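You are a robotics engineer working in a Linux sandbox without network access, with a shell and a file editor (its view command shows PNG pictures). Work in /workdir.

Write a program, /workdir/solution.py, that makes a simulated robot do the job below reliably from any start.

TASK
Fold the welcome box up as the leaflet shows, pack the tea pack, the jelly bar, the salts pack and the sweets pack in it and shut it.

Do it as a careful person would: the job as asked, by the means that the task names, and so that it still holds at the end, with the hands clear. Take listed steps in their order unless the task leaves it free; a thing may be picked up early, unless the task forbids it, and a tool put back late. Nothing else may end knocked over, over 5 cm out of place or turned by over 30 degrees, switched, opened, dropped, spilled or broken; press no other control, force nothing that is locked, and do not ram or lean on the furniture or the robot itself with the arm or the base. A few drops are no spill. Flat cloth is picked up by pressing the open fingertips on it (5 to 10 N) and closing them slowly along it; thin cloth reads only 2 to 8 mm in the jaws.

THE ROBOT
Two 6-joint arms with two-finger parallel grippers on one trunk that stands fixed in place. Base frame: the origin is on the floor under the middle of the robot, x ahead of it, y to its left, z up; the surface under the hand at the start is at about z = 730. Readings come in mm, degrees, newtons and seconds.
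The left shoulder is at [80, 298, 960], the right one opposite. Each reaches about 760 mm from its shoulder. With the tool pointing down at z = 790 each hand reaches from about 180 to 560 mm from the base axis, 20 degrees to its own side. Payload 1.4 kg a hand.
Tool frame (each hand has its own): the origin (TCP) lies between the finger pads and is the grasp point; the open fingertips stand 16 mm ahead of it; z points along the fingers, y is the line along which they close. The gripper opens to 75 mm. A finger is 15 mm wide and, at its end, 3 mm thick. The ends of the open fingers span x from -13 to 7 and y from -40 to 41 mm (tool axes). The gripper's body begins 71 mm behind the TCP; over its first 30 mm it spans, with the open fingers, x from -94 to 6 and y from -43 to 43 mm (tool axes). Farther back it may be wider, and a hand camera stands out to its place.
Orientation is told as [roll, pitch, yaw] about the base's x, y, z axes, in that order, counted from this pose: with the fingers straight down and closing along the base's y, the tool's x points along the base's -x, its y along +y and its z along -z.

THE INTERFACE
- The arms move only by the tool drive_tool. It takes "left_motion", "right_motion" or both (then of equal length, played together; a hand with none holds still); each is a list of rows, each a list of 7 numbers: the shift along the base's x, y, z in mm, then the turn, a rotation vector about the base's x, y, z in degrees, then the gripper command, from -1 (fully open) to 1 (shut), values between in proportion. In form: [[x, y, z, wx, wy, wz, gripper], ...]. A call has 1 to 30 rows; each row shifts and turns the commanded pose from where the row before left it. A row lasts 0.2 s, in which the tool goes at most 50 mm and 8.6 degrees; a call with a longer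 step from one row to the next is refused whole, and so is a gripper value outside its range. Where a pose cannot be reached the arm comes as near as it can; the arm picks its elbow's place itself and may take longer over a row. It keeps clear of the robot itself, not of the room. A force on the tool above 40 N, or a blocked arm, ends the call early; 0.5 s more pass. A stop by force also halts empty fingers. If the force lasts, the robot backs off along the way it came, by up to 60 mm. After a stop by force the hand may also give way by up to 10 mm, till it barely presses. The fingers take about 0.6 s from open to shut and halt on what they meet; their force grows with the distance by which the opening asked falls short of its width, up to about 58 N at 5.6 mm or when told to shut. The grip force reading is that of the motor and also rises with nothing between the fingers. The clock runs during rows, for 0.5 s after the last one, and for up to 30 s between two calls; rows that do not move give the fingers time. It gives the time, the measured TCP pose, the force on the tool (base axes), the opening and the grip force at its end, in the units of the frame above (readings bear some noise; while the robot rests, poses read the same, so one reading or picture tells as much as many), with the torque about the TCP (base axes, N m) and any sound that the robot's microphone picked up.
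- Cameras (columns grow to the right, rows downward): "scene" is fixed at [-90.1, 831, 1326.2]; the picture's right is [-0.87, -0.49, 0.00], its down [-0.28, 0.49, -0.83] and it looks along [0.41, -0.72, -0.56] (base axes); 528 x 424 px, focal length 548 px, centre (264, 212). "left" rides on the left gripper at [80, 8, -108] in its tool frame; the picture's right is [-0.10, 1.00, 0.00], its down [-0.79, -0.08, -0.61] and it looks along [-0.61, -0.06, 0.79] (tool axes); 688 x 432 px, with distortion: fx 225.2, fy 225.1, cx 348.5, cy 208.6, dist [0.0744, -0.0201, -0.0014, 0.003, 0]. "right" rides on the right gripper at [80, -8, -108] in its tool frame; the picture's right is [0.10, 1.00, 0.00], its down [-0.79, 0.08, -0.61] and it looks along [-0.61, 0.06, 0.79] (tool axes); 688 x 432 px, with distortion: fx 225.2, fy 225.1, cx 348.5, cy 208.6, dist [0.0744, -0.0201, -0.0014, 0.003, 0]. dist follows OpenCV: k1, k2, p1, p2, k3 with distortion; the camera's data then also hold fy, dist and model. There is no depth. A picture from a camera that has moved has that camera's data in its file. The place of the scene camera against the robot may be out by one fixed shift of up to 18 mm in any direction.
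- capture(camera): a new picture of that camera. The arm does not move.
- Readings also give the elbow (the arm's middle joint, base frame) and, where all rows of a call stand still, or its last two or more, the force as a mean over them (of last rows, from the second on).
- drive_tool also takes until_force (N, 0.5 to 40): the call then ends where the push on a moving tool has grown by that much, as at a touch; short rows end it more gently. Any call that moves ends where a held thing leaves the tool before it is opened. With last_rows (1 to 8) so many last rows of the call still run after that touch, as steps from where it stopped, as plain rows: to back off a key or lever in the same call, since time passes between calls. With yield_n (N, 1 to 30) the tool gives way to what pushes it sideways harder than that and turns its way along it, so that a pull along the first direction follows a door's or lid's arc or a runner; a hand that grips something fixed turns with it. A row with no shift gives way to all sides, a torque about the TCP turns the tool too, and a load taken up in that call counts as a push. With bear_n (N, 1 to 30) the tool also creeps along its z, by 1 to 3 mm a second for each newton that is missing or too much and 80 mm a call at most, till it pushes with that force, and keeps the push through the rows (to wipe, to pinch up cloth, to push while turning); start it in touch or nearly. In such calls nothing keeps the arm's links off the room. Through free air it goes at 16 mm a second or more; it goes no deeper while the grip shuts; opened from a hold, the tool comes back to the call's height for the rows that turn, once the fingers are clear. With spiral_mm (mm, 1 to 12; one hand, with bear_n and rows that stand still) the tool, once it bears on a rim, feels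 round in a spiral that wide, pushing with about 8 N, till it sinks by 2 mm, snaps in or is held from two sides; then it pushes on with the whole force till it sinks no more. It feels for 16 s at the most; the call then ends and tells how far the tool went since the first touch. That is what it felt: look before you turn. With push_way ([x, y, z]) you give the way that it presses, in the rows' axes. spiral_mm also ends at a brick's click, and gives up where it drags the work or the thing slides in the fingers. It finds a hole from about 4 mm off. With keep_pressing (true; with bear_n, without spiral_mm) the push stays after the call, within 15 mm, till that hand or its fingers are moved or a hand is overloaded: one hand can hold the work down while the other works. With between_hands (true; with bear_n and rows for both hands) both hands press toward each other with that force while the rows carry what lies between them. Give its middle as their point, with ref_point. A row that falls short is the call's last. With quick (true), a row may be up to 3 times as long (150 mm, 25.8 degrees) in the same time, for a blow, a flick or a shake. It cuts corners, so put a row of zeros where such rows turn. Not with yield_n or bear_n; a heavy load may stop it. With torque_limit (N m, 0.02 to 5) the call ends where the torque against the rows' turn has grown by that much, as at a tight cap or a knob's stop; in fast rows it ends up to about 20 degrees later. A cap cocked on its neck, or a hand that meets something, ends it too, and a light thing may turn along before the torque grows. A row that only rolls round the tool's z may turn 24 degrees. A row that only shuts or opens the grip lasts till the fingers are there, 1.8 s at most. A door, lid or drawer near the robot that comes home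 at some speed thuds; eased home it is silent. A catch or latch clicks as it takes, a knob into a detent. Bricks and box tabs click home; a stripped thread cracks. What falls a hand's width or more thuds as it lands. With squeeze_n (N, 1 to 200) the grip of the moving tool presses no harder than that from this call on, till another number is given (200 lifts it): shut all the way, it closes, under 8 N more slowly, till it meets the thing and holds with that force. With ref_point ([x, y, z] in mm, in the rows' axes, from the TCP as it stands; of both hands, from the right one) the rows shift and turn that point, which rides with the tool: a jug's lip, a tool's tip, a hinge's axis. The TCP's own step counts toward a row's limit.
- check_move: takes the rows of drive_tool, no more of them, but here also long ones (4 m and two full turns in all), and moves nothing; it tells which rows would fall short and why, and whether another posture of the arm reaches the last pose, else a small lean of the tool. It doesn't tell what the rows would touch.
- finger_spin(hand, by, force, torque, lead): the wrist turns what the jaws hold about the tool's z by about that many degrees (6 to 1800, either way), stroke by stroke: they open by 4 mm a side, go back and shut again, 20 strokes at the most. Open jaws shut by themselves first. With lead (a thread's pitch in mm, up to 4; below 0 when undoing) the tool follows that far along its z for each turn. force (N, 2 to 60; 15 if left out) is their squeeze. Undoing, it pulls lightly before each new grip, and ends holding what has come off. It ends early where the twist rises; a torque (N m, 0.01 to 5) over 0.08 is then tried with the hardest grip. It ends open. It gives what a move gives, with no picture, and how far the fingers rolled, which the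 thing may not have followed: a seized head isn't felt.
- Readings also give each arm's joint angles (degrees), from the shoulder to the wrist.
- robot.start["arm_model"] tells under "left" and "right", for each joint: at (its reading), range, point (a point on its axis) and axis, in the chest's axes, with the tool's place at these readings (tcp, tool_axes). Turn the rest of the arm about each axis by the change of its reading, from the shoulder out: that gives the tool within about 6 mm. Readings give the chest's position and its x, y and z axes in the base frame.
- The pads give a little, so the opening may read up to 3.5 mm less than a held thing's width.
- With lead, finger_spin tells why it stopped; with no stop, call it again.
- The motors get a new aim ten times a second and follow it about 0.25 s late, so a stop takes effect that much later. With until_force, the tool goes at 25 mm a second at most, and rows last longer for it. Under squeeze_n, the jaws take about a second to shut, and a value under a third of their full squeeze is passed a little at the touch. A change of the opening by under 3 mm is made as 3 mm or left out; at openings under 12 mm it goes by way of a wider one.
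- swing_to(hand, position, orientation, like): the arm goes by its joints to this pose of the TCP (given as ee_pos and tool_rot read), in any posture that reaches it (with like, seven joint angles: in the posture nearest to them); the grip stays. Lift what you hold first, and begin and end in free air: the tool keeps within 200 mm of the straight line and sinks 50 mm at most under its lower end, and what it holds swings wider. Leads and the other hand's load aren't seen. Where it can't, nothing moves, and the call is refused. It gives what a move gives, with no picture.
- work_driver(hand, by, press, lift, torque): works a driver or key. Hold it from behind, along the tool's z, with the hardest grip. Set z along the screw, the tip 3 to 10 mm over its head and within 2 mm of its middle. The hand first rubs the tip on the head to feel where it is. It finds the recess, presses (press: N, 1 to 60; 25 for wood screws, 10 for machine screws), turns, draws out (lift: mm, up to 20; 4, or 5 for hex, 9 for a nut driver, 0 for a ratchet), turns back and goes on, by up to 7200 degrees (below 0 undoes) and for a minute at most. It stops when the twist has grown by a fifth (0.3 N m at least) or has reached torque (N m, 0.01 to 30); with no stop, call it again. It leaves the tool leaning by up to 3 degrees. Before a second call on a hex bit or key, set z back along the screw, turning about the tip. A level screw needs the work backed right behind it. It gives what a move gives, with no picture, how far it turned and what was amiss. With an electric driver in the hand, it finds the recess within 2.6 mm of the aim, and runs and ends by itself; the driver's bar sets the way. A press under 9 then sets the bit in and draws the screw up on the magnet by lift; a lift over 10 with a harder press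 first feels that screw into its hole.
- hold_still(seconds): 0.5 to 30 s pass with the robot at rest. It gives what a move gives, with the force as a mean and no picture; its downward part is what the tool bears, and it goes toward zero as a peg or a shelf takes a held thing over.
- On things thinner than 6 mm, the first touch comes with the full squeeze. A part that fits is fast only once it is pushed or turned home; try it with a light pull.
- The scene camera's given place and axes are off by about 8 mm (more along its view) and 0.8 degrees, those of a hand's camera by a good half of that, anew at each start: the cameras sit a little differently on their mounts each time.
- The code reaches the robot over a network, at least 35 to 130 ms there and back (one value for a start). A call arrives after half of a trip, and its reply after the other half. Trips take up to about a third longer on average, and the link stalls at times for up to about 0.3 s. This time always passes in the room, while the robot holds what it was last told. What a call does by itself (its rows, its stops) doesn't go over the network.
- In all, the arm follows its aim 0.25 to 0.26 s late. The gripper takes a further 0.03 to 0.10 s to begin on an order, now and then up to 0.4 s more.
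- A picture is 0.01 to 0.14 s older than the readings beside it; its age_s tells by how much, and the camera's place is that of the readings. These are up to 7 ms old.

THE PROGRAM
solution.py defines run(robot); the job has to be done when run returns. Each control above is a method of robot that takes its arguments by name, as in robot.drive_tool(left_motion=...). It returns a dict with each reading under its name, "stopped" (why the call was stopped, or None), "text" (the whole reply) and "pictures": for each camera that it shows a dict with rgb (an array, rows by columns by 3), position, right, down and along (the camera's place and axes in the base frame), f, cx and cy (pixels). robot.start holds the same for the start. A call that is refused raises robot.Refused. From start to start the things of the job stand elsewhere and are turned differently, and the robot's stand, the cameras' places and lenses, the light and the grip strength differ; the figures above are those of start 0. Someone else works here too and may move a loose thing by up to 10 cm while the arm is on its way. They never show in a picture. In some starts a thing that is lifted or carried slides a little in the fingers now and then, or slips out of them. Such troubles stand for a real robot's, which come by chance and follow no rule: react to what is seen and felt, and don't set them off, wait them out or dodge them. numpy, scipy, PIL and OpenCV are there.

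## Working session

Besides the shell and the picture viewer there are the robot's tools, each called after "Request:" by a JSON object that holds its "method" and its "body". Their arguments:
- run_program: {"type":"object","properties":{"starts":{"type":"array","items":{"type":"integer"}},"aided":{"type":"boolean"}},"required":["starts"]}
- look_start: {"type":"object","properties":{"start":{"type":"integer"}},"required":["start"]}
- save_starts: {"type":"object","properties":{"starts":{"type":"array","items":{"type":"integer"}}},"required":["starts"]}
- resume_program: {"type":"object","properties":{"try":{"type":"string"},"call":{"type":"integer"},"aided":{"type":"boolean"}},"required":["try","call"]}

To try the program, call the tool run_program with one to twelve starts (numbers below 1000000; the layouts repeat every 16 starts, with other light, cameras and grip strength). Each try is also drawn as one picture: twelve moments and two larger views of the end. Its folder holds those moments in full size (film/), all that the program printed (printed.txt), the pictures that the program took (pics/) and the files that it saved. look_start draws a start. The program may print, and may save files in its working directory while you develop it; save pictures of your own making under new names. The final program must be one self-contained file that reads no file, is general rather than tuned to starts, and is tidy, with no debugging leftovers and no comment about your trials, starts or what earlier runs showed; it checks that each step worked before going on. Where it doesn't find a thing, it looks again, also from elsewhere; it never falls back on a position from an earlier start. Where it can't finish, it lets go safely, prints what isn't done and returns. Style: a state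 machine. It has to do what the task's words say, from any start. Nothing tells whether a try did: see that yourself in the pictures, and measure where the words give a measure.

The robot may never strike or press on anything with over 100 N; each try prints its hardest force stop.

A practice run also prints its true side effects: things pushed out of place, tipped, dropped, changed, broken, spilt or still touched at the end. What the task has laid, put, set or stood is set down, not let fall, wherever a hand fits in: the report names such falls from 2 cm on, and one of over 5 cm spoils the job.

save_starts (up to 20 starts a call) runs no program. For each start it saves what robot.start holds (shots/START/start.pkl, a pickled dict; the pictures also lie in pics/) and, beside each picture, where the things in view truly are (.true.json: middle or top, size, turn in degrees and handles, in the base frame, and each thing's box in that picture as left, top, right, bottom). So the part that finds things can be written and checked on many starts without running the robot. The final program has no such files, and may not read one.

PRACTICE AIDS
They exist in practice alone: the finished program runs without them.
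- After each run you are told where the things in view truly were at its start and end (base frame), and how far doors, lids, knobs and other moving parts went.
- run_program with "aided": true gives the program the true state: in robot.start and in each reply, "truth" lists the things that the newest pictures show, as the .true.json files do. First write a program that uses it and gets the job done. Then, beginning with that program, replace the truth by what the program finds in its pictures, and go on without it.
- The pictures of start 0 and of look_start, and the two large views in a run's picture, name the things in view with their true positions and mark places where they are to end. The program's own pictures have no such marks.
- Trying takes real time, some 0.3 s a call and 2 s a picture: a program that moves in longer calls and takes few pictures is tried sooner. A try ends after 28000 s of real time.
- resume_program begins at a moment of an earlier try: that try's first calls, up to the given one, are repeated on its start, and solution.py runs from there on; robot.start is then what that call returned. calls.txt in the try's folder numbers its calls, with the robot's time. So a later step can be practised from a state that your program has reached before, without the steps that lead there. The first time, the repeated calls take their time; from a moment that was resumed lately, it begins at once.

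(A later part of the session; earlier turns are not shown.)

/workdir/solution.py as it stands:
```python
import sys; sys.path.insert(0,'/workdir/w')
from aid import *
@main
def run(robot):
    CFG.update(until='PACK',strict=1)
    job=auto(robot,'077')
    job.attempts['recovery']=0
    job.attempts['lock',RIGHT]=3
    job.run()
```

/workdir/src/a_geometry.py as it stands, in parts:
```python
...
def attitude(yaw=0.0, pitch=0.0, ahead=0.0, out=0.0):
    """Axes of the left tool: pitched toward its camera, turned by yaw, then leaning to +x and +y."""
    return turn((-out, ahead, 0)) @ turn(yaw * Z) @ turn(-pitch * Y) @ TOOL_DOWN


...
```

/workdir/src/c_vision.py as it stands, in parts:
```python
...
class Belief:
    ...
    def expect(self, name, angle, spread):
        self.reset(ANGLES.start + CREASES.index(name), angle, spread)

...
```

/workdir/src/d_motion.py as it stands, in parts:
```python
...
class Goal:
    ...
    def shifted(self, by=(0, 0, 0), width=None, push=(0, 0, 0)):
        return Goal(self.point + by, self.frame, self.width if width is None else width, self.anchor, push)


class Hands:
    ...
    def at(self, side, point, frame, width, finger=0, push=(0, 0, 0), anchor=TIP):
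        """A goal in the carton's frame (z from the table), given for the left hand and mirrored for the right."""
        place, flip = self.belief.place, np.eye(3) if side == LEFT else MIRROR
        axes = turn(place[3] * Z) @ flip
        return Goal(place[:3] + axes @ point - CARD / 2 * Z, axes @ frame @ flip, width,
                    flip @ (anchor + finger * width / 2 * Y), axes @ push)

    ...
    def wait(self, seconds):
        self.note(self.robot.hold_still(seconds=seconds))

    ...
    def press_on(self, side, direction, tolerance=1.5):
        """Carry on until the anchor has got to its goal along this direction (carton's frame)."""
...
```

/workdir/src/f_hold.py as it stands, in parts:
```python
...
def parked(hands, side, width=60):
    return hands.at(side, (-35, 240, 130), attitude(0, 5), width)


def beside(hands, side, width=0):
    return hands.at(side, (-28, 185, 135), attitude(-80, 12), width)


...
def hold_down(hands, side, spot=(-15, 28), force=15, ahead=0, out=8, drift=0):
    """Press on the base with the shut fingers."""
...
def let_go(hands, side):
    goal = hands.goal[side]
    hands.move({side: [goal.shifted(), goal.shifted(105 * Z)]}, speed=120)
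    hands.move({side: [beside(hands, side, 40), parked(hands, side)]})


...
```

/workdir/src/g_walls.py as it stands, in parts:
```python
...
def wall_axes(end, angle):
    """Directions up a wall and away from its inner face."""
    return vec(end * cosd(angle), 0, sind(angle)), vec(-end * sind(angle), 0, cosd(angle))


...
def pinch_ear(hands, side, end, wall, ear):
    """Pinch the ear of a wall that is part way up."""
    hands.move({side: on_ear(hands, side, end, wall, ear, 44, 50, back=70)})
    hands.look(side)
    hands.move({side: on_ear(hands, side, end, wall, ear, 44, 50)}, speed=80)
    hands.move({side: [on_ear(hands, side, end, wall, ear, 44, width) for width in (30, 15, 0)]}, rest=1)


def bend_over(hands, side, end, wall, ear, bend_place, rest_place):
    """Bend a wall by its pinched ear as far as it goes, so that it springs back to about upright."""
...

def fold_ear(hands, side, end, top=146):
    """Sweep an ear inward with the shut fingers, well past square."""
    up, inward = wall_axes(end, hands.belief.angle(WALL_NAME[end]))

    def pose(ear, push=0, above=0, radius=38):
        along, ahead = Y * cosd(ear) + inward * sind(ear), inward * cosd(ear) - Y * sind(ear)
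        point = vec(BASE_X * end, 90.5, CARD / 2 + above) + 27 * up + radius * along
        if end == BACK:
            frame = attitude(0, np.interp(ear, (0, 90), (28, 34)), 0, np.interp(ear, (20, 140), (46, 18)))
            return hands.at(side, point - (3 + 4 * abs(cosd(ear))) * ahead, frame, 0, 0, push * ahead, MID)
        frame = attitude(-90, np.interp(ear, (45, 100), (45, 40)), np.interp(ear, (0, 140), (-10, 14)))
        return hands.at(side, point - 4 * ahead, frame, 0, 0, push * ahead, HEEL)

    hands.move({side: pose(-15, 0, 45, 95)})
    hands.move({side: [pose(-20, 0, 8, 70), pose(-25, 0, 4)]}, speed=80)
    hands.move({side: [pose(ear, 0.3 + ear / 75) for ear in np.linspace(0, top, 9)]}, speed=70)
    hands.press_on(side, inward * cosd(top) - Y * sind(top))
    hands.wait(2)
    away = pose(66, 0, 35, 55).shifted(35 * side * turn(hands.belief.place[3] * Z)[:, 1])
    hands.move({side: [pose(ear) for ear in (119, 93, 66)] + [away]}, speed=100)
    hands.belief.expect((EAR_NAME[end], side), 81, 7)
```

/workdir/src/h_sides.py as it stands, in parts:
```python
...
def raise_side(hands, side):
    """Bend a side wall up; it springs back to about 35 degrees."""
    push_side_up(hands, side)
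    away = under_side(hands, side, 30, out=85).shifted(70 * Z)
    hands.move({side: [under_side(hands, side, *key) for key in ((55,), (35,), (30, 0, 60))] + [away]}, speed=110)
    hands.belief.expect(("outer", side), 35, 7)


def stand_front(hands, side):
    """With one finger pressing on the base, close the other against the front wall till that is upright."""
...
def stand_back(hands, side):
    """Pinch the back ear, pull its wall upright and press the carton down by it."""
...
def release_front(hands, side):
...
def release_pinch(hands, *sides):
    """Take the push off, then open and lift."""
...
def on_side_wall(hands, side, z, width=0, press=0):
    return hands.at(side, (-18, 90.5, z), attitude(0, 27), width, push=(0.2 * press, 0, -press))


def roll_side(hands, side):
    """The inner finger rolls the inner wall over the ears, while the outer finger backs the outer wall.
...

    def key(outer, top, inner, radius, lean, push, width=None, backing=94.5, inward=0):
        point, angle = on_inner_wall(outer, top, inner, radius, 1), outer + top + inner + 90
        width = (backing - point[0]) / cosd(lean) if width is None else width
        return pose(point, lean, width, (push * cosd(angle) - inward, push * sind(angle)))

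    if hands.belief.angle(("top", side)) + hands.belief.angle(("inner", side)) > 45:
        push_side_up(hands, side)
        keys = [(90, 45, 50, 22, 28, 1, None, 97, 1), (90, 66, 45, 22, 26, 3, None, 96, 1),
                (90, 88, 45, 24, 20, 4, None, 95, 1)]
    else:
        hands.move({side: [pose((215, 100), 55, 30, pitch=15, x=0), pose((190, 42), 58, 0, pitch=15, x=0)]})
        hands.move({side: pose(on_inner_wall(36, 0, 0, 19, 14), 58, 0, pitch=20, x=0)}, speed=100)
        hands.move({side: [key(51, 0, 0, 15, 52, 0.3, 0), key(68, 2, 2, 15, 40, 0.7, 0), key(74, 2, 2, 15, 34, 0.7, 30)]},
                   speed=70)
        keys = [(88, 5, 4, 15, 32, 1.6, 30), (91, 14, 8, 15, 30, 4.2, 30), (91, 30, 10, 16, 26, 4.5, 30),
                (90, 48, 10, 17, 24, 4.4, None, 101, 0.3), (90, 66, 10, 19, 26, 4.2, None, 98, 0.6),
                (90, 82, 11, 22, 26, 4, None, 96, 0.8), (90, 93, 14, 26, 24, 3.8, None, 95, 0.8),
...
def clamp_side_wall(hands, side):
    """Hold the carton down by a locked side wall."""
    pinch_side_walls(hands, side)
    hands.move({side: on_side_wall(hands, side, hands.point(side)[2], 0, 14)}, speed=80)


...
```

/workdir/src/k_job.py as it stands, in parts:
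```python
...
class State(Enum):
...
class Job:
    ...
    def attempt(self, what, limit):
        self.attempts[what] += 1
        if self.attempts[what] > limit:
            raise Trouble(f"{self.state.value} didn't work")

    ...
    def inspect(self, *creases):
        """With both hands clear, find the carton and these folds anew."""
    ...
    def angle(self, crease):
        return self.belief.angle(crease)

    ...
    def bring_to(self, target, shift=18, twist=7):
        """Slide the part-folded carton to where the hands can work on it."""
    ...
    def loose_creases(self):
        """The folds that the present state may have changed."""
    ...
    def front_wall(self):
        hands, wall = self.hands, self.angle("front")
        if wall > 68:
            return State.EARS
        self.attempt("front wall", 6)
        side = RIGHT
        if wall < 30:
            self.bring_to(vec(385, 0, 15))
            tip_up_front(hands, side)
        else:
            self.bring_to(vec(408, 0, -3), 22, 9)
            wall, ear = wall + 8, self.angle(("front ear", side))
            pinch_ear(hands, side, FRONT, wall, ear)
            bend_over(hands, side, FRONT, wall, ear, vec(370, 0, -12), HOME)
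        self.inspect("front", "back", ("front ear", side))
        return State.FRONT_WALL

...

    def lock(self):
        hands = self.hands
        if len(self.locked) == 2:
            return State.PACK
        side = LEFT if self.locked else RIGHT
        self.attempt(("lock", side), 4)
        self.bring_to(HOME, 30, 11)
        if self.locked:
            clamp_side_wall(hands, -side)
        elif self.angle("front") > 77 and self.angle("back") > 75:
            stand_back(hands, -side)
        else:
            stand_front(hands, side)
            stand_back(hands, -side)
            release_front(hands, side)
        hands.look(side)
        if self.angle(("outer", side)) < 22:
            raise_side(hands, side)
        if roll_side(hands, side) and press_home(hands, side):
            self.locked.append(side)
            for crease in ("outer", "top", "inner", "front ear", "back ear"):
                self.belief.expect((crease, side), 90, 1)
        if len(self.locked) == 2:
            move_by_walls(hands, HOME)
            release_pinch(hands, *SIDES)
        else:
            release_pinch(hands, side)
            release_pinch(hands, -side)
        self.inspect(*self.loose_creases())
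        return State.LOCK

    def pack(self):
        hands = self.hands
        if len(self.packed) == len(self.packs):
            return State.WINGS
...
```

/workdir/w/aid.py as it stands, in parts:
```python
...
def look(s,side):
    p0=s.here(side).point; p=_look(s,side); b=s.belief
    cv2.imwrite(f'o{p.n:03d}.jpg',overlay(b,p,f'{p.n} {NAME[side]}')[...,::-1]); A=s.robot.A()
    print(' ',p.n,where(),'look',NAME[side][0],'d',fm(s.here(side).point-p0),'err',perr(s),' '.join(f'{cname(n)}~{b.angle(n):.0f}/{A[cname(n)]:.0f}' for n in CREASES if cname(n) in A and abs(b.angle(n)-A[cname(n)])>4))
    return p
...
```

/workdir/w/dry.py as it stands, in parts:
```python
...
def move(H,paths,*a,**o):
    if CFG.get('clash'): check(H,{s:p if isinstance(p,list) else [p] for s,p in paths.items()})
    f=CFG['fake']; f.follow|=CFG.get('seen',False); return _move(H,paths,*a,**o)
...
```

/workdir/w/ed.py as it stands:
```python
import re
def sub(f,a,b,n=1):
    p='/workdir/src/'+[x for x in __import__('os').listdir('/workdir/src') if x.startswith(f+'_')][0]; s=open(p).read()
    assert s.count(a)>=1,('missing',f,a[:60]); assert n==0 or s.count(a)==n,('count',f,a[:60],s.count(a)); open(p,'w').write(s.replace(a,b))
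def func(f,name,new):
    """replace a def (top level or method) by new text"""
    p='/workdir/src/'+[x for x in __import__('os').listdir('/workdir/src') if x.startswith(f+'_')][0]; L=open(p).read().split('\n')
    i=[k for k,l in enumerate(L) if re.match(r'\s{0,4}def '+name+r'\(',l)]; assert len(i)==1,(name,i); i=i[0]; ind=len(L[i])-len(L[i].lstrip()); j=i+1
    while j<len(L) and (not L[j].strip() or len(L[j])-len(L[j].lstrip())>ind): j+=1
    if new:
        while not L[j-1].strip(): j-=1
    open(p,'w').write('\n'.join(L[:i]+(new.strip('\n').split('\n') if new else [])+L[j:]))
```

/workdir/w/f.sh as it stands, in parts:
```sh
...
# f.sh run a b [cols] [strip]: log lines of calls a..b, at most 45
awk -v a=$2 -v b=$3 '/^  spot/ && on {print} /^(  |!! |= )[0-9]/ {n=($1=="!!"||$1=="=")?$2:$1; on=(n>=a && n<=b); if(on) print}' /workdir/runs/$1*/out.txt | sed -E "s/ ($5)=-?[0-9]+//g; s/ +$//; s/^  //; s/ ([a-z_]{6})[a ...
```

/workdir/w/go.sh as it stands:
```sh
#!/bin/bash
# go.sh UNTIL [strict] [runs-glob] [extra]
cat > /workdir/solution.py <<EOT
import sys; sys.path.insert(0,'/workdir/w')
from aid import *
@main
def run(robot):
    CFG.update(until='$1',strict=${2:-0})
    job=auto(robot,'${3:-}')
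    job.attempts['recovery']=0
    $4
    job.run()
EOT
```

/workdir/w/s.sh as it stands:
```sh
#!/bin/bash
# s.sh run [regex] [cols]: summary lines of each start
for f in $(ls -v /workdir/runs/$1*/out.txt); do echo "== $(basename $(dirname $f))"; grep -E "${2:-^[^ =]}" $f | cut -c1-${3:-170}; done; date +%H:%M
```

```bash
cd /workdir; grep '^#' runs/077_start0/out.txt | cut -c1-120; cd w; cat > e1.py <<'EOF'
from ed import *
sub('g','''def fold_ear(''','''def sweep_front(hands, side, top=160):
    """Push the front wall over nearly flat with the shut fingers, so that it springs back to upright."""
    def pose(wall, push=0):
        up, inward = wall_axes(FRONT, wall)
        point = vec(-BASE_X, 50, CARD / 2) + np.interp(wall, (40, 90), (34, 44)) * up - 4 * inward
        return hands.at(side, point, attitude(-90, 30, np.interp(wall, (50, 130), (-28, -5))), 0, 0, push * inward, MID)

    hold_down(hands, -side, (12, 35), 17)
    first = hands.belief.angle("front")
    hands.move({side: [beside(hands, side), pose(first).shifted(-25 * X + 75 * Z)]})
    hands.look(side)
    hands.move({side: [pose(first).shifted(-30 * X + 40 * Z), pose(first).shifted(-30 * X), pose(first)]}, speed=90)
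    hands.move({side: [pose(wall, np.interp(wall, (first, first + 30), (1, 4))) for wall in np.linspace(first, top, 9)]},
               speed=60)
    hands.press_on(side, wall_axes(FRONT, top)[1])
    hands.wait(2)
    hands.move({side: [pose(wall) for wall in (135, 110, 85)] + [pose(85).shifted(-10 * X + 70 * Z)]}, speed=90)
    hands.move({side: [beside(hands, side, 40), parked(hands, side)]})
    let_go(hands, -side)
    hands.belief.expect("front", 88, 7)


def fold_ear(''')
sub('k','''            self.bring_to(vec(408, 0, -3), 22, 9)
            wall, ear = wall + 8, self.angle(("front ear", side))
            pinch_ear(hands, side, FRONT, wall, ear)
            bend_over(hands, side, FRONT, wall, ear, vec(370, 0, -12), HOME)
''','''            sweep_front(hands, side)
''')
sub('k','if wall > 68:\n            return State.EARS','if wall > 80:\n            return State.EARS')
EOF
python e1.py; cd ..; bash w/go.sh PACK 1 077 "job.attempts['lock',RIGHT]=2"; cat w/dry.py | head -60
```

```text
# SURVEY 0-6 t=6 B(411 125 0)-2 
# CLEAR 6-21 t=26 B(411 125 0)-2 
# CLEAR 21-32 t=42 B(411 125 0)-2 
# CLEAR 32-47 t=60 B(411 125 0)-2 
# ALIGN 47-61 t=73 B(393 25 0)4 
# ALIGN 61-75 t=85 B(389 6 0)4 
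# ALIGN 75-85 t=95 B(389 6 0)4 
# BACK_WALL 85-121 t=159 B(376 0 0)27 RBE=10 RLW=-12
# FRONT_WALL 121-161 t=222 B(405 3 0)-1 RFE=17 RLW=-12
# FRONT_WALL 161-177 t=255 B(387 -8 0)-10 RFE=8 RLW=-12
# EARS 177-213 t=315 B(379 -4 0)-3 RBE=80 RFE=81
# EARS 213-235 t=363 B(379 -4 0)-3 LBE=79 LFE=83 RBE=80 RFE=81
# SIDE_WALLS 235-256 t=400 B(379 -5 0)-3 LBE=79 LFE=83 LOW=38 RBE=80 RFE=81
# SIDE_WALLS 256-277 t=437 B(380 -4 0)-3 LBE=79 LFE=83 LOW=37 RBE=80 RFE=81 ROW=39
"""offline stand-in: kinematics, flat rendering, clearance"""
import sys; sys.path.insert(0,'/workdir/w')
import aid,json
from aid import *
from scipy.spatial import ConvexHull
from matplotlib_free import inside
def parts(w):
    P={}
    for s in(1,-1):
        P[f'tip{s}']=[(x,s*(w/2+t),z) for xs,T,z in(((6.5,-8.5),3,14.5),((6.5,-18),7,-.5)) for x in xs for t in(0,T)]
        P[f'fin{s}']=[(x,s*(w/2+t),z) for xs,T,z in(((6.5,-18),7,-.5),((6.5,-55),22,-60),((6.5,-55),22,-71)) for x in xs for t in(0,T)]
        P[f'web{s}']=[(x,s*(w/2+t),z) for x,z in((-38,-30),(-94,-66),(-94,-71),(-38,-71)) for t in(0,8)]
    P['stalk']=[(x+a,b,z+a) for x,z in((-14,-140),(75,-125)) for a in(-5,5) for b in(-6,6)]+[(-14,0,-130)]
    P['body']=[(x,y,z) for x in(6,-94) for y in(-43,43) for z in(-71,-101)]
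    P['cam']=[(80+x,y,-108+z) for x in(-15,15) for y in(-24,24) for z in(-15,15)]
    P['wrist']=[(-44+32*cosd(a),32*sind(a),z) for a in range(0,360,45) for z in(-101,-210)]
    return {k:np.array(v,float) for k,v in P.items()}
GRID={}
for n,(_,_,_,o) in PANELS.items():
    o=np.array(o,float); g=np.mgrid[o[:,0].min():o[:,0].max():4,o[:,1].min():o[:,1].max():4].reshape(2,-1).T
    e=np.vstack([np.linspace(a,b,int(np.linalg.norm(b-a)/2)+2) for a,b in zip(o,np.roll(o,-1,0))])
    g=np.vstack([g[inside(o,g)],e]); GRID[n]=np.c_[g,np.zeros(len(g))]
_eq={}
def eqs(w):
    w=round(w)
    if w not in _eq: _eq[w]={k:(ConvexHull(v).equations,v) for k,v in parts(w).items()}
    return _eq[w]
IGN=set(); TOL=[2]; QUIET=[0]; WORST=[]
def clash(H,tcp,fr,w):
    out={}; F=H.F
    for k,(E,v) in eqs(w).items():
        z=(tcp+v@fr.T)[:,2].min()-730
        if z<(-2 if k[:3]=="tip" else TOL[0]+4): out[k[:3]+'/table']=z
        for n,g in GRID.items():
            if n in IGN and k[:3] in('tip','fin','web'): continue
            if k[:3]=='tip' and abs(F[n][0][2,2])>.99 and (g[0]@F[n][0].T+F[n][1])[2]<736: continue
            p=(g@F[n][0].T+F[n][1]-tcp)@fr
            p=p[(np.abs(p-v.mean(0))<np.ptp(v,axis=0)/2+8).all(1)]
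            if len(p):
                d=(p@E[:,:3].T+E[:,3]).max(1).min()
                if d<TOL[0]: kk=k[:3]+'/'+(cname(n) if n!='base' else 'base'); out[kk]=min(d,out.get(kk,99))
    return out
def axis(tcp,fr): return tcp+np.array([(-44,0,z) for z in(-85,-130,-170,-210)])@fr.T
def segs(H,s,j,g):
    a=H.arms[s]; _,_,ax,pv=a.chain(j); j=j+np.cross(ax,g.point-pv)@g.push/STIFFNESS
    tcp,fr,ax,pv=a.chain(j); wc=pv[5]+ax[5]*((pv[4]-pv[5])@ax[5]); d=ax[4]*np.sign(ax[4]@(wc-pv[2])); L=lambda a,b: np.linspace(a,b,8)
    return dict(motor=L(wc,wc+60*d),axis=L(wc,tcp+fr@vec(-44,0,-86)),body=L(tcp+fr@vec(-94,0,-86),tcp+fr@vec(6,0,-86)),fore=L(pv[2],pv[3]),cam=L(tcp+fr@vec(0,0,-130),tcp+fr@vec(80,0,-108)))

class Fake:
    class Refused(Exception): pass
    def __init__(s,k):
        s.start=pickle.load(open(f'/workdir/shots/{k}/start.pkl','rb')); s.arms={h:Arm(h,s.start) for h in SIDES}
        T={t['name']:t for c in('left','right','scene') for t in (lambda T:T if isinstance(T,list) else T['things'])(json.load(open(f'/workdir/shots/{k}/pics/000_{c}.true.json')))}
        t=T['welcome box']; s.place=vec(*t['centre'][:2],730.8,wrap(t['yaw']+90)); s.ang=np.zeros(len(CREASES)); s.t=0; s.job=None; s.follow=False
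        s.packs=all_packs(); s.held={}; s.cmd={h:s.arms[h].pose for h in SIDES}; s.w={h:75. for h in SIDES}; s.cam={}
        for p in s.packs: p.place=vec(*T[p.name]['centre'][:2],T[p.name]['yaw'])
        for h in SIDES:
            P=Picture(s.start['pictures'][NAME[h]],h); tcp,fr=s.arms[h].pose; s.cam[h]=(fr.T@(P.eye-tcp),fr.T@P.axes)
    def reply(s,**k):
        r=dict(stopped=None,text='',time_s=s.t,**k)
```

Request:
{"method": "resume_program", "body": {"try": "077_start0", "call": 161, "aided": true}}

```text
start 0: the program ran to its end; ended at 595 s after 227 calls; force stops 0; side effects: none; picture: runs/081_start0/film.png
truly, at the start (base frame, mm): welcome box middle [411.0, 125.0, 731.0], turned -92.0 degrees; tea pack middle [513.0, 364.0, 738.0], turned 137.0 degrees; welcome box inside top [415.0, 125.0, 732.0], turned -92.0 degrees; jelly bar middle [364.0, 502.0, 738.0], turned -44.0 degrees; salts pack middle [617.0, -112.0, 738.0], turned -129.0 degrees; sweets pack middle [275.0, -58.0, 738.0], turned 57.0 degrees; welcome box right front ear middle [323.0, 13.0, 731.0], turned to -0.0 degrees (shut 90.0, open 0.0); welcome box right wall top middle [405.0, -28.0, 731.0], turned to 0.0 degrees (shut 90.0, open 0.0); welcome box right outer wall middle [406.0, 3.0, 731.0], turned to 0.0 degrees (shut 90.0, open 0.0); welcome box right inner wall middle [403.0, -58.0, 731.0], turned to 0.0 degrees (shut 90.0, open 0.0); welcome box front wall middle [327.0, 128.0, 731.0], turned to 0.0 degrees (shut 90.0, open 0.0); welcome box left front ear middle [333.0, 244.0, 731.0], turned to -0.0 degrees (shut 90.0, open 0.0); welcome box left wall top middle [417.0, 277.0, 731.0], turned to 0.0 degrees (shut 90.0, open 0.0); welcome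 box left outer wall middle [416.0, 247.0, 731.0], turned to -0.0 degrees (shut 90.0, open 0.0); welcome box left inner wall middle [419.0, 308.0, 731.0], turned to 0.0 degrees (shut 90.0, open 0.0); welcome box right back ear middle [489.0, 6.0, 731.0], turned to 0.0 degrees (shut 90.0, open 0.0)
truly, at the end (base frame, mm): welcome box middle [373.0, -4.0, 731.0], turned -90.0 degrees; tea pack middle [486.0, 408.0, 738.0], turned 180.0 degrees; welcome box inside top [377.0, -4.0, 732.0], turned -90.0 degrees; jelly bar middle [364.0, 502.0, 738.0], turned -44.0 degrees; salts pack middle [486.0, -332.0, 738.0], turned -111.0 degrees; sweets pack middle [367.0, -334.0, 738.0], turned 70.0 degrees; welcome box left lid wing middle [433.0, 102.0, 845.0], turned to -0.5 degrees (shut 90.0, open 0.0); welcome box right lid wing middle [436.0, -110.0, 844.0], turned to -11.9 degrees (shut 90.0, open 0.0); welcome box right wall top middle [372.0, -96.0, 788.0], turned to 88.3 degrees (shut 90.0, open 0.0); welcome box left wall top middle [373.0, 87.0, 788.0], turned to 91.5 degrees (shut 90.0, open 0.0); welcome box right front ear middle [300.0, -115.0, 757.0], turned to -36.5 degrees (shut 90.0, open 0.0); welcome box left front ear middle [301.0, 106.0, 757.0], turned to -37.8 degrees (shut 90.0, open 0.0); welcome box right outer wall middle [372.0, -98.0, 760.0], turned to 89.5 degrees (shut 90.0, open 0.0); welcome box left outer wall middle [373.0, 89.0, 760.0], turned to 89.5 degrees (shut 90.0, open 0.0); welcome box right inner wall middle [372.0, -93.0, 760.0], turned to 92.2 degrees (shut 90.0, open 0.0); welcome box left inner wall middle [373.0, 85.0, 760.0], turned to 88.9 degrees (shut 90.0, open 0.0)
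truly, parts that move: welcome box right front ear turns from 90 (shut) to 0 (open) degrees: -0 at the start, -74.3 to 37.9 on the way, -36.5 at the end; welcome box right wall top turns from 90 (shut) to 0 (open) degrees: 0 at the start, -0.7 to 104.8 on the way, 88.3 at the end; welcome box right outer wall turns from 90 (shut) to 0 (open) degrees: 0 at the start, -3.6 to 90.4 on the way, 89.5 at the end; welcome box right inner wall turns from 90 (shut) to 0 (open) degrees: 0 at the start, -0.5 to 106.3 on the way, 92.2 at the end; welcome box front wall turns from 90 (shut) to 0 (open) degrees: 0 at the start, 0 to 162.4 on the way, 87.4 at the end; welcome box left front ear turns from 90 (shut) to 0 (open) degrees: -0 at the start, -74.3 to 1.3 on the way, -37.8 at the end; welcome box left wall top turns from 90 (shut) to 0 (open) degrees: 0 at the start, -0.3 to 105.1 on the way, 91.5 at the end; welcome box left outer wall turns from 90 (shut) to 0 (open) degrees: -0 at the start, -0 to 90.5 on the way, 89.5 at the end
```

```bash
cd /workdir; bash w/s.sh 081 '^[^ ]|LOST|click' 150; grep sweep_front runs/081*/out.txt | cut -c1-130; grep -E "stand_|roll_side|press_home" runs/081*/out.txt | grep -v look | sed -E 's/ (LID|LOW|RLW|LFE|LBE)=-?[0-9]+//g; s/B\([^)]*\)-?[0-9]*//; s/ e\([^)]*\)//; s/^ +//; s/ ([a-z_]{6})[a-z_]*:/ \1:/' | head -34 | tail -26 | cut -c1-100
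```

```text
== 081_start0
resume (np.float64(0.0), '/workdir/runs/077_start0/mark_161.pkl')
= 178 review 0.65  err (-5 6 1) FW~63/nan BW~71/nan RFE~14/12
# FRONT_WALL 161-180 t=259 B(412 2 0)2 RFE=12 RLW=-12
= 197 review 0.71  err (-4 6 0) FW~92/nan BW~73/nan LFE~2/-38 RFE~16/-38
# FRONT_WALL 180-199 t=296 B(413 3 0)3 LFE=-38 RFE=-38 RLW=-12
= 211 review 0.73  err (-4 6 0) LFE~2/-38 RFE~16/-38
= 233 review 0.77  err (-4 6 0) FW~91/nan BW~62/nan LFE~1/-38 RFE~81/-38 RBE~74/79
# EARS 199-235 t=356 B(378 -6 0)0 LFE=-38 RBE=79 RFE=-38
= 255 review 0.80  err (-5 4 0) FW~92/nan BW~60/nan LFE~90/-38 LBE~78/80 RFE~81/-38
# EARS 235-257 t=403 B(378 -6 0)0 LBE=80 LFE=-38 RBE=79 RFE=-38
= 276 review 0.80  err (-3 2 0) FW~91/nan BW~61/nan LFE~90/-38 LOW~39/38 RFE~81/-38
# SIDE_WALLS 257-278 t=438 B(378 -7 0)0 LBE=80 LFE=-38 LOW=38 RBE=78 RFE=-38
= 297 review 0.80  err (0 4 0) FW~91/nan BW~61/nan LFE~90/-38 RFE~81/-38 RBE~72/79 ROW~42/40
# SIDE_WALLS 278-299 t=474 B(378 -7 0)0 LBE=80 LFE=-38 LOW=38 RBE=79 RFE=-38 ROW=40
  337 press_home:145 r(-9 82 27) e(9 9 -1) F(4 3 -3) w6.6 B(375 -3 1)-4/1 LBE=94 LFE=-38 LOW=37 RBE=90 RFE=-36 RIW=92 ROW=90 RWT=88 click, click
= 348 review 0.70  err (-3 5 1) FW~87/nan BW~89/nan LFE~88/-38 LOW~36/35 RFE~90/-36
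# LOCK 299-350 t=547 B(383 0 0)-1 LFE=-38 LOW=35 RFE=-36 RIW=92 RLW=-12 ROW=90 RWT=88
  377 press_home:148 l(-16 92 19) e(2 2 -1) F(-4 0 20) w6.2 B(384 2 0)0 LBE=90 LFE=-38 LIW=89 LOW=90 LWT=92 RBE=90 RFE=-36 RIW=92 ROW=90 RWT=88 click,
= 386 review 0.77  err (-2 4 0) FW~88/nan BW~90/nan LFE~90/-38 RFE~90/-36
# LOCK 350-388 t=595 B(373 -4 0)0 LFE=-38 LIW=89 LOW=90 LWT=92 RFE=-36 RIW=92 RLW=-12 ROW=90 RWT=88
18:02
  166 sweep_front:118 r(-105 53 99) e(3 -3 1) F(1 1 0) B(405 3 0)-1 BW=71 FW=43 RFE=17 
  167 sweep_front:119 look r d (2 -1 1) err (-5 6 0) 
  168 sweep_front:120 r(-88 52 22) e(-4 -2 -1) F(-1 1 0) B(405 3 0)-1 BW=71 FW=52 RFE=17 
  169 sweep_front:121 r(-46 54 15) e(-30 -4 -4) F(-5 0 6) B(411 3 1)2/1 BW=71 FW=107 RFE=16 ROW=-3 RWT=3 
  170 sweep_front:123 r(-46 55 10) e(-33 -4 -3) F(-7 0 8) B(411 3 1)2/1 BW=71 FW=108 RFE=15 ROW=-4 RWT=4 
  171 sweep_front:123 r(-46 55 10) e(-33 -4 -2) F(-8 1 8) B(411 3 1)2/1 BW=71 FW=109 RFE=15 ROW=-4 RWT=4 
  173 sweep_front:125 r(-77 52 111) e(-3 -1 -2) F(0 -1 -1) B(412 3 0)2 BW=71 FW=61 RFE=12 
  174 sweep_front:126 r(-37 239 129) e(-2 1 -1) F(1 0 0) w60.5 B(412 3 0)2 BW=71 FW=61 
  185 sweep_front:118 r(-103 51 106) e(-1 -3 -2) F(0 -1 1) B(412 2 0)2 BW=71 FW=61 RFE=12 
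  186 sweep_front:119 look r d (0 0 0) err (-6 6 1) 
  187 sweep_front:120 r(-80 51 33) e(-2 -1 0) F(-1 -1 0) B(412 2 0)2 BW=71 FW=65 RFE=12 
  188 sweep_front:121 r(-22 51 27) e(-6 -2 8) F(-4 -2 10) B(412 3 0)3 BW=71 FW=146 LFE=-13 RBE=9 RFE=-14 
  189 sweep_front:123 r(-20 51 24) e(-7 -1 13) F(-5 -4 13) B(412 3 0)3 BW=71 FW=152 LFE=-30 RBE=9 RFE=-30 
  190 sweep_front:123 r(-18 51 19) e(-7 -1 13) F(-4 -3 10) B(412 3 0)3 BW=71 FW=159 LFE=-58 RBE=9 RFE=-58 
  192 sweep_front:125 r(-77 51 111) e(-3 -1 -3) F(-1 1 -1) B(413 3 0)3 BW=71 FW=91 LFE=-38 RFE=-38 
  193 sweep_front:126 r(-37 240 130) e(-2 0 0) F(-2 1 0) w59.6 B(413 3 0)3 BW=71 FW=91 LFE=-38 
310 stand_:65 l(24 92 17) F(-1 0 4) w1.1  FW=115 RBE=81 RFE=-38 ROW=36 
311 stand_:66 l(23 93 15) F(-3 -1 13) w1.1  FW=115 RBE=82 RFE=-38 ROW=35 
316 roll_s:117 r(-1 189 43) F(-1 -1 0)  BW=87 ROW=34 
317 roll_s:118 r(-3 165 36) F(-1 0 0)  RBE=82 ROW=34 
318 roll_s:119 r(-18 113 76) F(-1 -1 0) w29.9  RBE=88 RFE=-38 ROW=74 
319 roll_s:126 r(-20 91 77) F(0 -1 1) w29.9  RBE=89 RFE=-38 ROW=89 
320 roll_s:126 r(-24 79 78) F(-1 -1 1) w29.9  RBE=90 RFE=-37 RIW=8 ROW=90 RWT=11 
321 roll_s:126 r(-24 75 75) F(-2 -3 3) w29.9  RBE=90 RFE=-37 RIW=11 ROW=90 RWT=16 
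322 roll_s:126 r(-24 72 71) F(0 -2 3) w26.8  RBE=90 RFE=-37 RIW=11 ROW=90 RWT=33 
323 roll_s:126 r(-23 67 64) F(-2 -2 4) w29.9  RBE=90 RFE=-37 RIW=10 ROW=90 RWT=67 
324 roll_s:126 r(-23 66 55) F(-1 0 4) w33.0  RBE=90 RFE=-37 RIW=9 ROW=90 RWT=104 
325 roll_s:126 r(-22 63 51) F(0 0 4) w36.3  RBE=90 RFE=-37 RIW=15 ROW=90 RWT=105 
326 roll_s:126 r(-19 65 41) F(0 1 3) w30.6  RBE=90 RFE=-37 RIW=43 ROW=90 RWT=105 
327 roll_s:126 r(-18 70 37) F(-2 1 1) w24.2  RBE=90 RFE=-37 RIW=57 ROW=90 RWT=105 
328 roll_s:126 r(-15 72 37) F(0 1 2) w17.4  RBE=90 RFE=-37 RIW=58 ROW=90 RWT=104 
329 roll_s:126 r(-13 74 37) F(0 1 2) w13.0  RBE=90 RFE=-37 RIW=60 ROW=90 RWT=102 
330 press_:135 r(-13 78 37) F(-2 0 5) w12.8  RBE=90 RFE=-37 RIW=60 ROW=90 RWT=102 
331 press_:141 r(-11 79 25) F(0 1 1) w17.6  RBE=89 RFE=-37 RIW=62 ROW=89 RWT=101 
332 press_:142 r(-10 82 25) F(0 3 3) w6.6  RBE=90 RFE=-37 RIW=106 ROW=90 RWT=74 
333 press_:145 r(-9 82 27) F(3 3 -3) w6.6  RBE=90 RFE=-37 RIW=106 ROW=90 RWT=74 
334 press_:148 r(-10 83 25) F(0 2 7) w6.6  RBE=90 RFE=-37 RIW=105 ROW=90 RWT=75 
335 press_:148 r(-10 83 22) F(-3 1 17) w6.6  RBE=90 RFE=-36 RIW=93 ROW=90 RWT=87 
336 press_:149 r(-9 82 25) F(2 2 -1) w6.6  RBE=90 RFE=-36 RIW=92 ROW=90 RWT=88 
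337 press_:145 r(-9 82 27) F(4 3 -3) w6.6 /1 RBE=90 RFE=-36 RIW=92 ROW=90 RWT=88 click, click
338 press_:149 r(-8 83 26) F(3 3 -3) w6.6  RBE=90 RFE=-36 RIW=92 ROW=90 RWT=88 
357 roll_s:117 l(-1 193 39) F(1 0 0)  FW=87 RBE=90 RFE=-36 RIW=92 ROW=90 RWT=88 
```

```bash
cd /workdir/w; cat > e1.py <<'EOF'
from ed import *
func('g','sweep_front','')
sub('k','''            sweep_front(hands, side)
''','''            self.bring_to(vec(408, 0, -3), 22, 9)
            wall, ear = wall + 8, self.angle(("front ear", side))
            pinch_ear(hands, side, FRONT, wall, ear)
            bend_over(hands, side, FRONT, wall, ear, vec(365, 0, -12), vec(355, 0, 4))
''')
sub('k','if wall > 80:\n            return State.EARS','if wall > 68:\n            return State.EARS')
sub('h','''        keys = [(90, 45, 50, 22, 28, 1, None, 97, 1), (90, 66, 45, 22, 26, 3, None, 96, 1),
                (90, 88, 45, 24, 20, 4, None, 95, 1)]''','''        keys = [(90, 20, 50, 18, 34, 0, 44, 0, 2.5), (90, 45, 60, 18, 28, 2, None, 95, 3), (90, 70, 55, 18, 24, 4, None, 95, 2.5),
                (90, 90, 50, 22, 18, 4, None, 95, 1.5)]''')
func('h','press_home','''
def pinch_flat(hands, side):
    """Pinch the doubled wall flat; False if it isn't between the fingers."""
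    hands.move({side: on_side_wall(hands, side, 26)}, rest=5, squeeze_n=14)
    for _ in range(2):
        if hands.arms[side].width > 7.5:
            hands.move({side: [on_side_wall(hands, side, z, 18) for z in (hands.point(side)[2], 14)]}, speed=60)
            hands.move({side: on_side_wall(hands, side, 14)}, rest=4, squeeze_n=38)
    return 3.5 < hands.arms[side].width < 7.5


def stroke_down(hands, side, *squeezes):
    """Stroke the pinched inner wall down until its tabs click into their slots."""
    for squeeze in squeezes:
        if hands.clicks >= 2:
            break
        if hands.point(side)[2] < 25:
            hands.move({side: [on_side_wall(hands, side, z, 8) for z in (hands.point(side)[2], 32)]}, speed=60)
        hands.move({side: on_side_wall(hands, side, 30)}, rest=3, squeeze_n=squeeze)
        for z, press in ((26, 0.9 * squeeze), (16, min(1.2 * squeeze, 30))):
            if hands.clicks < 2:
                hands.move({side: on_side_wall(hands, side, z, 0, press)}, speed=60, rest=1)
        hands.move({side: on_side_wall(hands, side, hands.point(side)[2] + 2, 0, 6)}, speed=100)
    return hands.clicks >= 2
''')
func('k','lock','''
    def lock(self):
        hands = self.hands
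        if len(self.locked) == 2:
            return State.PACK
        side = LEFT if self.locked else RIGHT
        self.attempt(("lock", side), 4)
        self.bring_to(HOME, 30, 11)
        if self.locked:
            clamp_side_wall(hands, -side)
        elif self.angle("front") > 77 and self.angle("back") > 75:
            stand_back(hands, -side)
        else:
            stand_front(hands, side)
            stand_back(hands, -side)
            release_front(hands, side)
        hands.look(side)
        if self.angle(("outer", side)) < 22:
            raise_side(hands, side)
        hands.clicks = 0
        stuck = roll_side(hands, side) and pinch_flat(hands, side) and not stroke_down(hands, side, 12)
        release_pinch(hands, -side)
        if stuck:
            stand_front(hands, -side)
            stroke_down(hands, side, 14, 20, 28)
            release_front(hands, -side)
        if hands.clicks >= 2:
            self.locked.append(side)
            for crease in ("outer", "top", "inner", "front ear", "back ear"):
                self.belief.expect((crease, side), 90, 1)
        release_pinch(hands, side)
        self.inspect(*self.loose_creases())
        return State.LOCK
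''')
EOF
python e1.py; cd ..; bash w/go.sh PACK 1 077 "job.attempts['lock',RIGHT]=2"; sed -n '/^class Sketch/,/^class Belief/p' src/c_vision.py | head -5; sed -n '/    def support/,$p' src/c_vision.py
```

```text
class Sketch:
    """A small, undistorted copy of a picture: 1 where it shows card, -1 where not, 0 where it can't tell."""

    FOCUS, CENTRE = 70.0, vec(105, 66)

    def support(self, pictures, angles):
        """How well the pictures bear out the carton's edges with these folds; each spot of a picture counts once."""
        frames, score = fold(self.place, angles), 0.0
        for picture in pictures:
            _, points, along, outward, inner = self.visible_edges(picture, frames)
            if len(points):
                across, pixels = picture.across(points, along, outward)[0], picture.project(points)
                found = picture.find_edges(points, across, np.full(len(points), 2.0), inner)[1]
                bare = sample(picture.card, pixels - 3 * across) < 0.5
                _, cell, crowd = np.unique(pixels // 5 @ (1, 1000), return_inverse=True, return_counts=True)
                score += np.sum(np.where(found, 1, np.where(bare, -1, -0.2)) / crowd[cell])
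        return score

    def search(self, pictures, creases=(), places=None):
        """Match the carton's silhouette, from each of these places and over the whole swing of these creases."""
        sketches = [Sketch(picture, self) for picture in pictures]
        indices, expected = [4 + CREASES.index(crease) for crease in creases], self.state[PLACE.start:].copy()

        def score(guess):
            frames = fold(guess[:4], guess[4:]).values()
            corners = np.vstack([outline @ axes.T + origin for outline, (axes, origin) in zip(OUTLINES, frames)])
            return sum(sketch.score(corners) for sketch in sketches) - 0.3 * np.abs(guess - expected)[4:].sum()

        def climb(guess, steps, movable):
            best = score(guess)
            for step in steps:
                moves = [sign * step / (1 if index < 2 else 2) * np.eye(len(guess))[index]
                         for index in movable for sign in SIDES]
                for _ in range(6):
                    before = best
                    for move in moves:
                        trial = score(guess + move)
                        if trial > best:
                            best, guess = trial, guess + move
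                    if best == before:
                        break
            return guess

        def refine(guess):
            for _ in range(2):
                for index in indices:
                    swings = [np.r_[guess[:index], angle, guess[index + 1:]] for angle in range(0, 113, 8)]
                    guess = max([guess] + swings, key=score)
                guess = climb(guess, (12, 6, 3), [0, 1, 3])
            return climb(guess, (8, 4, 2), [0, 1, 3] + indices)

        guesses = [climb(np.r_[x, y, expected[2], yaw, expected[4:]], (32, 16), (0, 1, 3)) for x, y, yaw in places or []]
        guess = max(map(refine, [expected] + sorted(guesses, key=score)[-2:]), key=score)
        guess[3] = wrap(guess[3])
        self.expect_place(*guess[[0, 1, 3]], 6, 2.5)
        for crease, index in zip(creases, indices):
            self.expect(crease, guess[index], 7)

    def review(self, pictures, creases=(), places=None, needed=0.3):
        """Find the carton and these folds anew; False, and nothing is learnt, if too little of its outline agrees."""
        before, expected = (self.state.copy(), self.cov.copy()), self.state[ANGLES].copy()
        self.search(pictures, creases, places)
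        for index in range(ANGLES.start, ANGLES.stop):
            self.cov[index, index] += 1.0
        state, cov = self.state.copy(), self.cov.copy()
        for picture in pictures:
            self.fit(picture)
        for index in map(CREASES.index, creases):
            angles = self.state[ANGLES]
            swings = [np.r_[angles[:index], angle, angles[index + 1:]] for angle in (angles[index], *range(-24, 115, 3))]
            scores = [self.support(pictures, swing) - min(0.2 * abs(swing[index] - expected[index]), 5) for swing in swings]
            if max(scores) > scores[0] + 1:
                self.state[ANGLES] = swings[np.argmax(scores)]
            cov[ANGLES.start + index, ANGLES.start + index] = 3 ** 2
        self.state[:PLACE.start], self.cov = state[:PLACE.start], cov
        agree, total = np.sum([self.fit(picture) for picture in pictures], axis=0)
        self.agreement = agree / max(total, 60)
        if self.agreement < needed:
            self.state, self.cov = before
        return self.agreement >= needed

    def note_floor(self, pictures):
        """The wooden floor in front of the table looks like card."""
        for x in range(120, 330, 6):
            points = np.array([(x, y, TABLE) for y in range(-600, 601, 20)])
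            card = np.hstack([sample(picture.card, picture.project(points[picture.shows(points)])) for picture in pictures])
            if len(card) > 20 and card.mean() > 0.6:
                self.table_edge = max(self.table_edge, x + 20)

    def behind_hands(self, picture, points):
        """Which points the fingers or the hands' bodies may hide."""
        hidden = np.zeros(len(points), bool)
        rays = points - picture.eye
        lengths = np.linalg.norm(rays, axis=1)
        for side in SIDES:
            tcp, frame = self.true_pose(side)
            half = self.arms[side].width / 2
            balls = [(-3 - 0.45 * d, s * (half + 2 + 0.16 * d), 15 - d, 5 + 0.33 * d)
                     for s in SIDES for d in (0, 5, 11, 18, 27, 38, 52, 68)]
            balls += [(-35, y, -85, 48) for y in (-25, 25)] + [(-44, 0, z, 45) for z in (-130, -170, -210)]
            balls = np.array(balls + [(80, 0, -108, 35)] * int(np.linalg.norm(tcp - picture.eye) > 170))
            centres = tcp + balls[:, :3] @ frame.T - picture.eye
            depth = np.clip(rays @ centres.T / lengths[:, None], 0, lengths[:, None])
            gap = np.sum(centres ** 2, axis=1) - 2 * depth * (rays @ centres.T) / lengths[:, None] + depth ** 2
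            hidden |= (gap < balls[:, 3] ** 2).any(axis=1)
        return hidden

    def fit_fingertips(self, picture):
        """Where the fingertips show against card, they tell how the camera sits on the hand."""
        side, (tcp, frame) = picture.side, self.true_pose(picture.side)
        for finger in SIDES:
            point = tcp + frame @ (SEEN_TIP + finger * (self.arms[side].width / 2 + 1.0) * Y)
            self.aim(picture)
            pixel, found = picture.project(point), find_fingertip(picture, picture.project(point))
            if found is not None:
                jac = self.camera_jacobian(picture, np.array([point] * 2), picture.slopes(point), riding=True)
                if (found - pixel) @ np.linalg.solve(jac @ self.cov @ jac.T + np.eye(2), found - pixel) < 12:
                    self.cov = self.correct(self.state.copy(), jac, found - pixel, np.ones(2))


def find_fingertip(picture, pixel, size=24, zoom=4):
    """The top of the dark point that reaches into a window of card from below."""
    left, top = np.round(pixel).astype(int) - size
    window = np.s_[top:top + 2 * size, left:left + 2 * size]
    red = cv2.resize(picture.rgb[window][..., 0], None, fx=zoom, fy=zoom, interpolation=cv2.INTER_CUBIC)
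    labels, _ = ndimage.label(red < (np.percentile(red, 3) + np.median(red)) / 2)
    bottom = labels[-1][labels[-1] > 0]
    if not len(bottom):
        return None
    rows, columns = np.nonzero(labels == np.bincount(bottom).argmax())
    found = (vec(columns[rows < rows.min() + 1.5 * zoom].mean(), rows.min()) + 0.5) / zoom - 0.5 + (left, top)
    around = found + 6 * np.array([(-1.2, 0.6), (-1, 0), (-0.7, -0.7), (0, -1), (0.7, -0.7), (1, 0), (1.2, 0.6)])
    return found if rows.min() > 2 * zoom and sample(picture.card, around).min() > 0.5 else None
```

Request:
{"method": "resume_program", "body": {"try": "077_start0", "call": 277, "aided": true}}

```text
start 0: the program ran to its end; ended at 618 s after 118 calls; force stops 1, the hardest at 40 N; side effects: none; picture: runs/082_start0/film.png
truly, at the start (base frame, mm): welcome box middle [411.0, 125.0, 731.0], turned -92.0 degrees; tea pack middle [513.0, 364.0, 738.0], turned 137.0 degrees; welcome box inside top [415.0, 125.0, 732.0], turned -92.0 degrees; jelly bar middle [364.0, 502.0, 738.0], turned -44.0 degrees; salts pack middle [617.0, -112.0, 738.0], turned -129.0 degrees; sweets pack middle [275.0, -58.0, 738.0], turned 57.0 degrees; welcome box right front ear middle [323.0, 13.0, 731.0], turned to -0.0 degrees (shut 90.0, open 0.0); welcome box right wall top middle [405.0, -28.0, 731.0], turned to 0.0 degrees (shut 90.0, open 0.0); welcome box right outer wall middle [406.0, 3.0, 731.0], turned to 0.0 degrees (shut 90.0, open 0.0); welcome box right inner wall middle [403.0, -58.0, 731.0], turned to 0.0 degrees (shut 90.0, open 0.0); welcome box front wall middle [327.0, 128.0, 731.0], turned to 0.0 degrees (shut 90.0, open 0.0); welcome box left front ear middle [333.0,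 244.0, 731.0], turned to -0.0 degrees (shut 90.0, open 0.0); welcome box left wall top middle [417.0, 277.0, 731.0], turned to 0.0 degrees (shut 90.0, open 0.0); welcome box left outer wall middle [416.0, 247.0, 731.0], turned to -0.0 degrees (shut 90.0, open 0.0); welcome box left inner wall middle [419.0, 308.0, 731.0], turned to 0.0 degrees (shut 90.0, open 0.0); welcome box right back ear middle [489.0, 6.0, 731.0], turned to 0.0 degrees (shut 90.0, open 0.0)
truly, at the end (base frame, mm): welcome box middle [326.0, -46.0, 788.0], turned -93.0 degrees; tea pack middle [486.0, 408.0, 738.0], turned 180.0 degrees; welcome box inside top [328.0, -47.0, 784.0], turned -93.0 degrees; jelly bar middle [364.0, 502.0, 738.0], turned -44.0 degrees; salts pack middle [486.0, -332.0, 738.0], turned -111.0 degrees; sweets pack middle [367.0, -334.0, 738.0], turned 70.0 degrees; welcome box left inner wall middle [382.0, 120.0, 794.0], turned to 0.8 degrees (shut 90.0, open 0.0); welcome box left wall top middle [364.0, 96.0, 791.0], turned to 0.7 degrees (shut 90.0, open 0.0); welcome box right wall top middle [366.0, -176.0, 802.0], turned to 37.3 degrees (shut 90.0, open 0.0); welcome box left outer wall middle [347.0, 70.0, 788.0], turned to 31.9 degrees (shut 90.0, open 0.0); welcome box left front ear middle [353.0, 48.0, 826.0], turned to 82.1 degrees (shut 90.0, open 0.0); welcome box right outer wall middle [342.0, -158.0, 796.0], turned to 52.4 degrees (shut 90.0, open 0.0); welcome box right front ear middle [342.0, -141.0, 831.0], turned to 82.0 degrees (shut 90.0, open 0.0); welcome box right inner wall middle [378.0, -150.0, 804.0], turned to 71.7 degrees (shut 90.0, open 0.0); welcome box left lid wing middle [457.0, 51.0, 731.0], turned to 1.3 degrees (shut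 90.0, open 0.0); welcome box right lid wing middle [446.0, -161.0, 734.0], turned to -7.3 degrees (shut 90.0, open 0.0)
truly, parts that move: welcome box right front ear turns from 90 (shut) to 0 (open) degrees: -0 at the start, -0 to 99.9 on the way, 82 at the end; welcome box right wall top turns from 90 (shut) to 0 (open) degrees: 0 at the start, 0 to 70.2 on the way, 37.3 at the end; welcome box right outer wall turns from 90 (shut) to 0 (open) degrees: 0 at the start, 0 to 90.5 on the way, 52.4 at the end; welcome box right inner wall turns from 90 (shut) to 0 (open) degrees: 0 at the start, 0 to 121.9 on the way, 71.7 at the end; welcome box front wall turns from 90 (shut) to 0 (open) degrees: 0 at the start, 0 to 91.8 on the way, 83.8 at the end; welcome box left front ear turns from 90 (shut) to 0 (open) degrees: -0 at the start, -0 to 88.6 on the way, 82.1 at the end; welcome box left wall top turns from 90 (shut) to 0 (open) degrees: 0 at the start, 0 to 1.1 on the way, 0.7 at the end; welcome box left outer wall turns from 90 (shut) to 0 (open) degrees: -0 at the start, -0 to 37.3 on the way, 31.9 at the end
```

```bash
cd /workdir; cat > w/g.sh <<'EOF'
#!/bin/bash
# g.sh run_start regex strip [tail] [head]
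grep -E "$2" /workdir/runs/$1*/out.txt | grep -v ' look ' | sed -E "s/ (${3:-XX})=-?[0-9]+//g; s/ +$//; s/^ +//; s/ ([a-z_]{6})[a-z_]*:[0-9]*/ \1/; s/ e\([^)]*\)/$([ -n "$E" ] && echo '&')/g; s/ B\([^)]*\)-?[0-9]*/$([ -n "$B" ] && echo '&')/" | tail -n +${4:-1} | head -${5:-30} | cut -c1-130
EOF
bash w/s.sh 082 '^[^ =]|LOST|click' 150; bash w/g.sh 082 'pinch_flat|stroke|stand_front|roll_side' 'LID|LOW|RLW|LFE|LBE' 12 26
```

```text
== 082_start0
resume (np.float64(0.0), '/workdir/runs/077_start0/mark_277.pkl')
# LOCK 277-346 t=542 B(375 -8 0)-3 LFE=82 LOW=30 RFE=81 RIW=71 RLW=-12 ROW=52 RWT=38
!! 387 stroke_down:152 stopped in row 3 (right hand): the force on the tool passed its limit  (0 0 1) (1 1 1) 
While locking the side walls: stopped in row 3 (right hand): the force on the tool passed its limit at 40 N (the readings are from after the stop); th
# LOCK 346-395 t=618 B(326 -46 57)-3/78 LBE=79 LFE=82 LOW=32 RBE=80 RFE=82 RIW=72 ROW=52 RWT=37
18:13
300 roll_s r(-22 74 70) F(0 -1 2) w27.5 RBE=90 RFE=92 RIW=12 ROW=90 RWT=46
301 roll_s r(-22 72 62) F(-2 -1 4) w30.6 RBE=90 RFE=96 RIW=15 ROW=90 RWT=70
302 roll_s r(-22 69 56) F(-1 0 6) w33.7 RBE=90 RFE=95 RIW=39 ROW=90 RWT=69
303 roll_s r(-20 69 47) F(-1 0 4) w33.7 RBE=90 RFE=93 RIW=68 ROW=90 RWT=65
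304 roll_s r(-19 72 39) F(1 0 2) w30.8 RBE=89 RFE=89 RIW=87 ROW=89 RWT=63
305 roll_s r(-18 76 36) F(0 1 2) w24.4 RBE=89 RFE=89 RIW=98 ROW=89 RWT=62
306 roll_s r(-15 78 34) F(0 2 1) w17.6 RBE=90 RFE=89 RIW=103 ROW=89 RWT=62
307 roll_s r(-13 82 34) F(-1 0 3) w11.7 RBE=90 RFE=89 RIW=109 ROW=90 RWT=61
308 pinch_ r(-13 87 34) F(0 2 4) w5.9 RBE=90 RFE=90 RIW=117 ROW=90 RWT=62
309 stroke r(-14 86 34) F(0 2 2) w5.9 RBE=90 RFE=90 RIW=118 ROW=90 RWT=62
310 stroke r(-13 88 33) F(-2 0 12) w5.9 RBE=90 RFE=90 RIW=118 ROW=90 RWT=62
311 stroke r(-12 88 26) F(-4 0 18) w6.2 RBE=90 RFE=90 RIW=115 ROW=90 RWT=65
312 stroke r(-11 87 28) F(0 1 1) w5.9 RBE=90 RFE=90 RIW=115 ROW=90 RWT=65
317 stand_ l(-6 59 107) F(0 0 1) BW=89 FW=83 RBE=90 RFE=90 RIW=115 ROW=90 RWT=65
319 stand_ l(-5 58 22) F(0 1 1) FW=83 RBE=90 RFE=90 RIW=115 ROW=90 RWT=65
320 stand_ l(-3 61 -2) F(-3 -1 14) FW=83 RBE=90 RFE=90 RIW=115 ROW=90 RWT=65
321 stand_ l(-4 60 -2) F(-3 1 14) w51.7 FW=91 RBE=90 RFE=90 RIW=112 ROW=90 RWT=68
322 stroke r(-12 88 28) F(3 2 -3) w5.9 FW=91 RBE=90 RFE=90 RIW=113 ROW=90 RWT=67
323 stroke r(-13 88 27) F(-1 3 9) w5.9 FW=92 RBE=90 RFE=90 RIW=114 ROW=90 RWT=67
324 stroke r(-12 88 22) F(-4 0 19) w6.2 FW=91 RBE=90 RFE=90 RIW=110 ROW=90 RWT=70
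325 stroke r(-12 88 24) F(0 1 2) w6.2 FW=91 RBE=90 RFE=90 RIW=110 ROW=90 RWT=70
326 stroke r(-17 88 31) F(1 2 -1) w8.4 FW=92 RBE=90 RFE=90 RIW=116 ROW=90 RWT=62
327 stroke r(-17 88 31) F(0 1 0) w5.7 FW=92 RBE=90 RFE=90 RIW=118 ROW=90 RWT=62
328 stroke r(-17 89 29) F(-3 1 18) w5.7 FW=92 RBE=90 RFE=90 RIW=118 ROW=90 RWT=62
329 stroke r(-16 89 19) F(-7 0 25) w6.2 FW=91 RBE=90 RFE=90 RIW=110 ROW=90 RWT=70
330 stroke r(-15 88 22) F(-1 1 6) w5.9 FW=91 RBE=90 RFE=90 RIW=110 ROW=90 RWT=70
```

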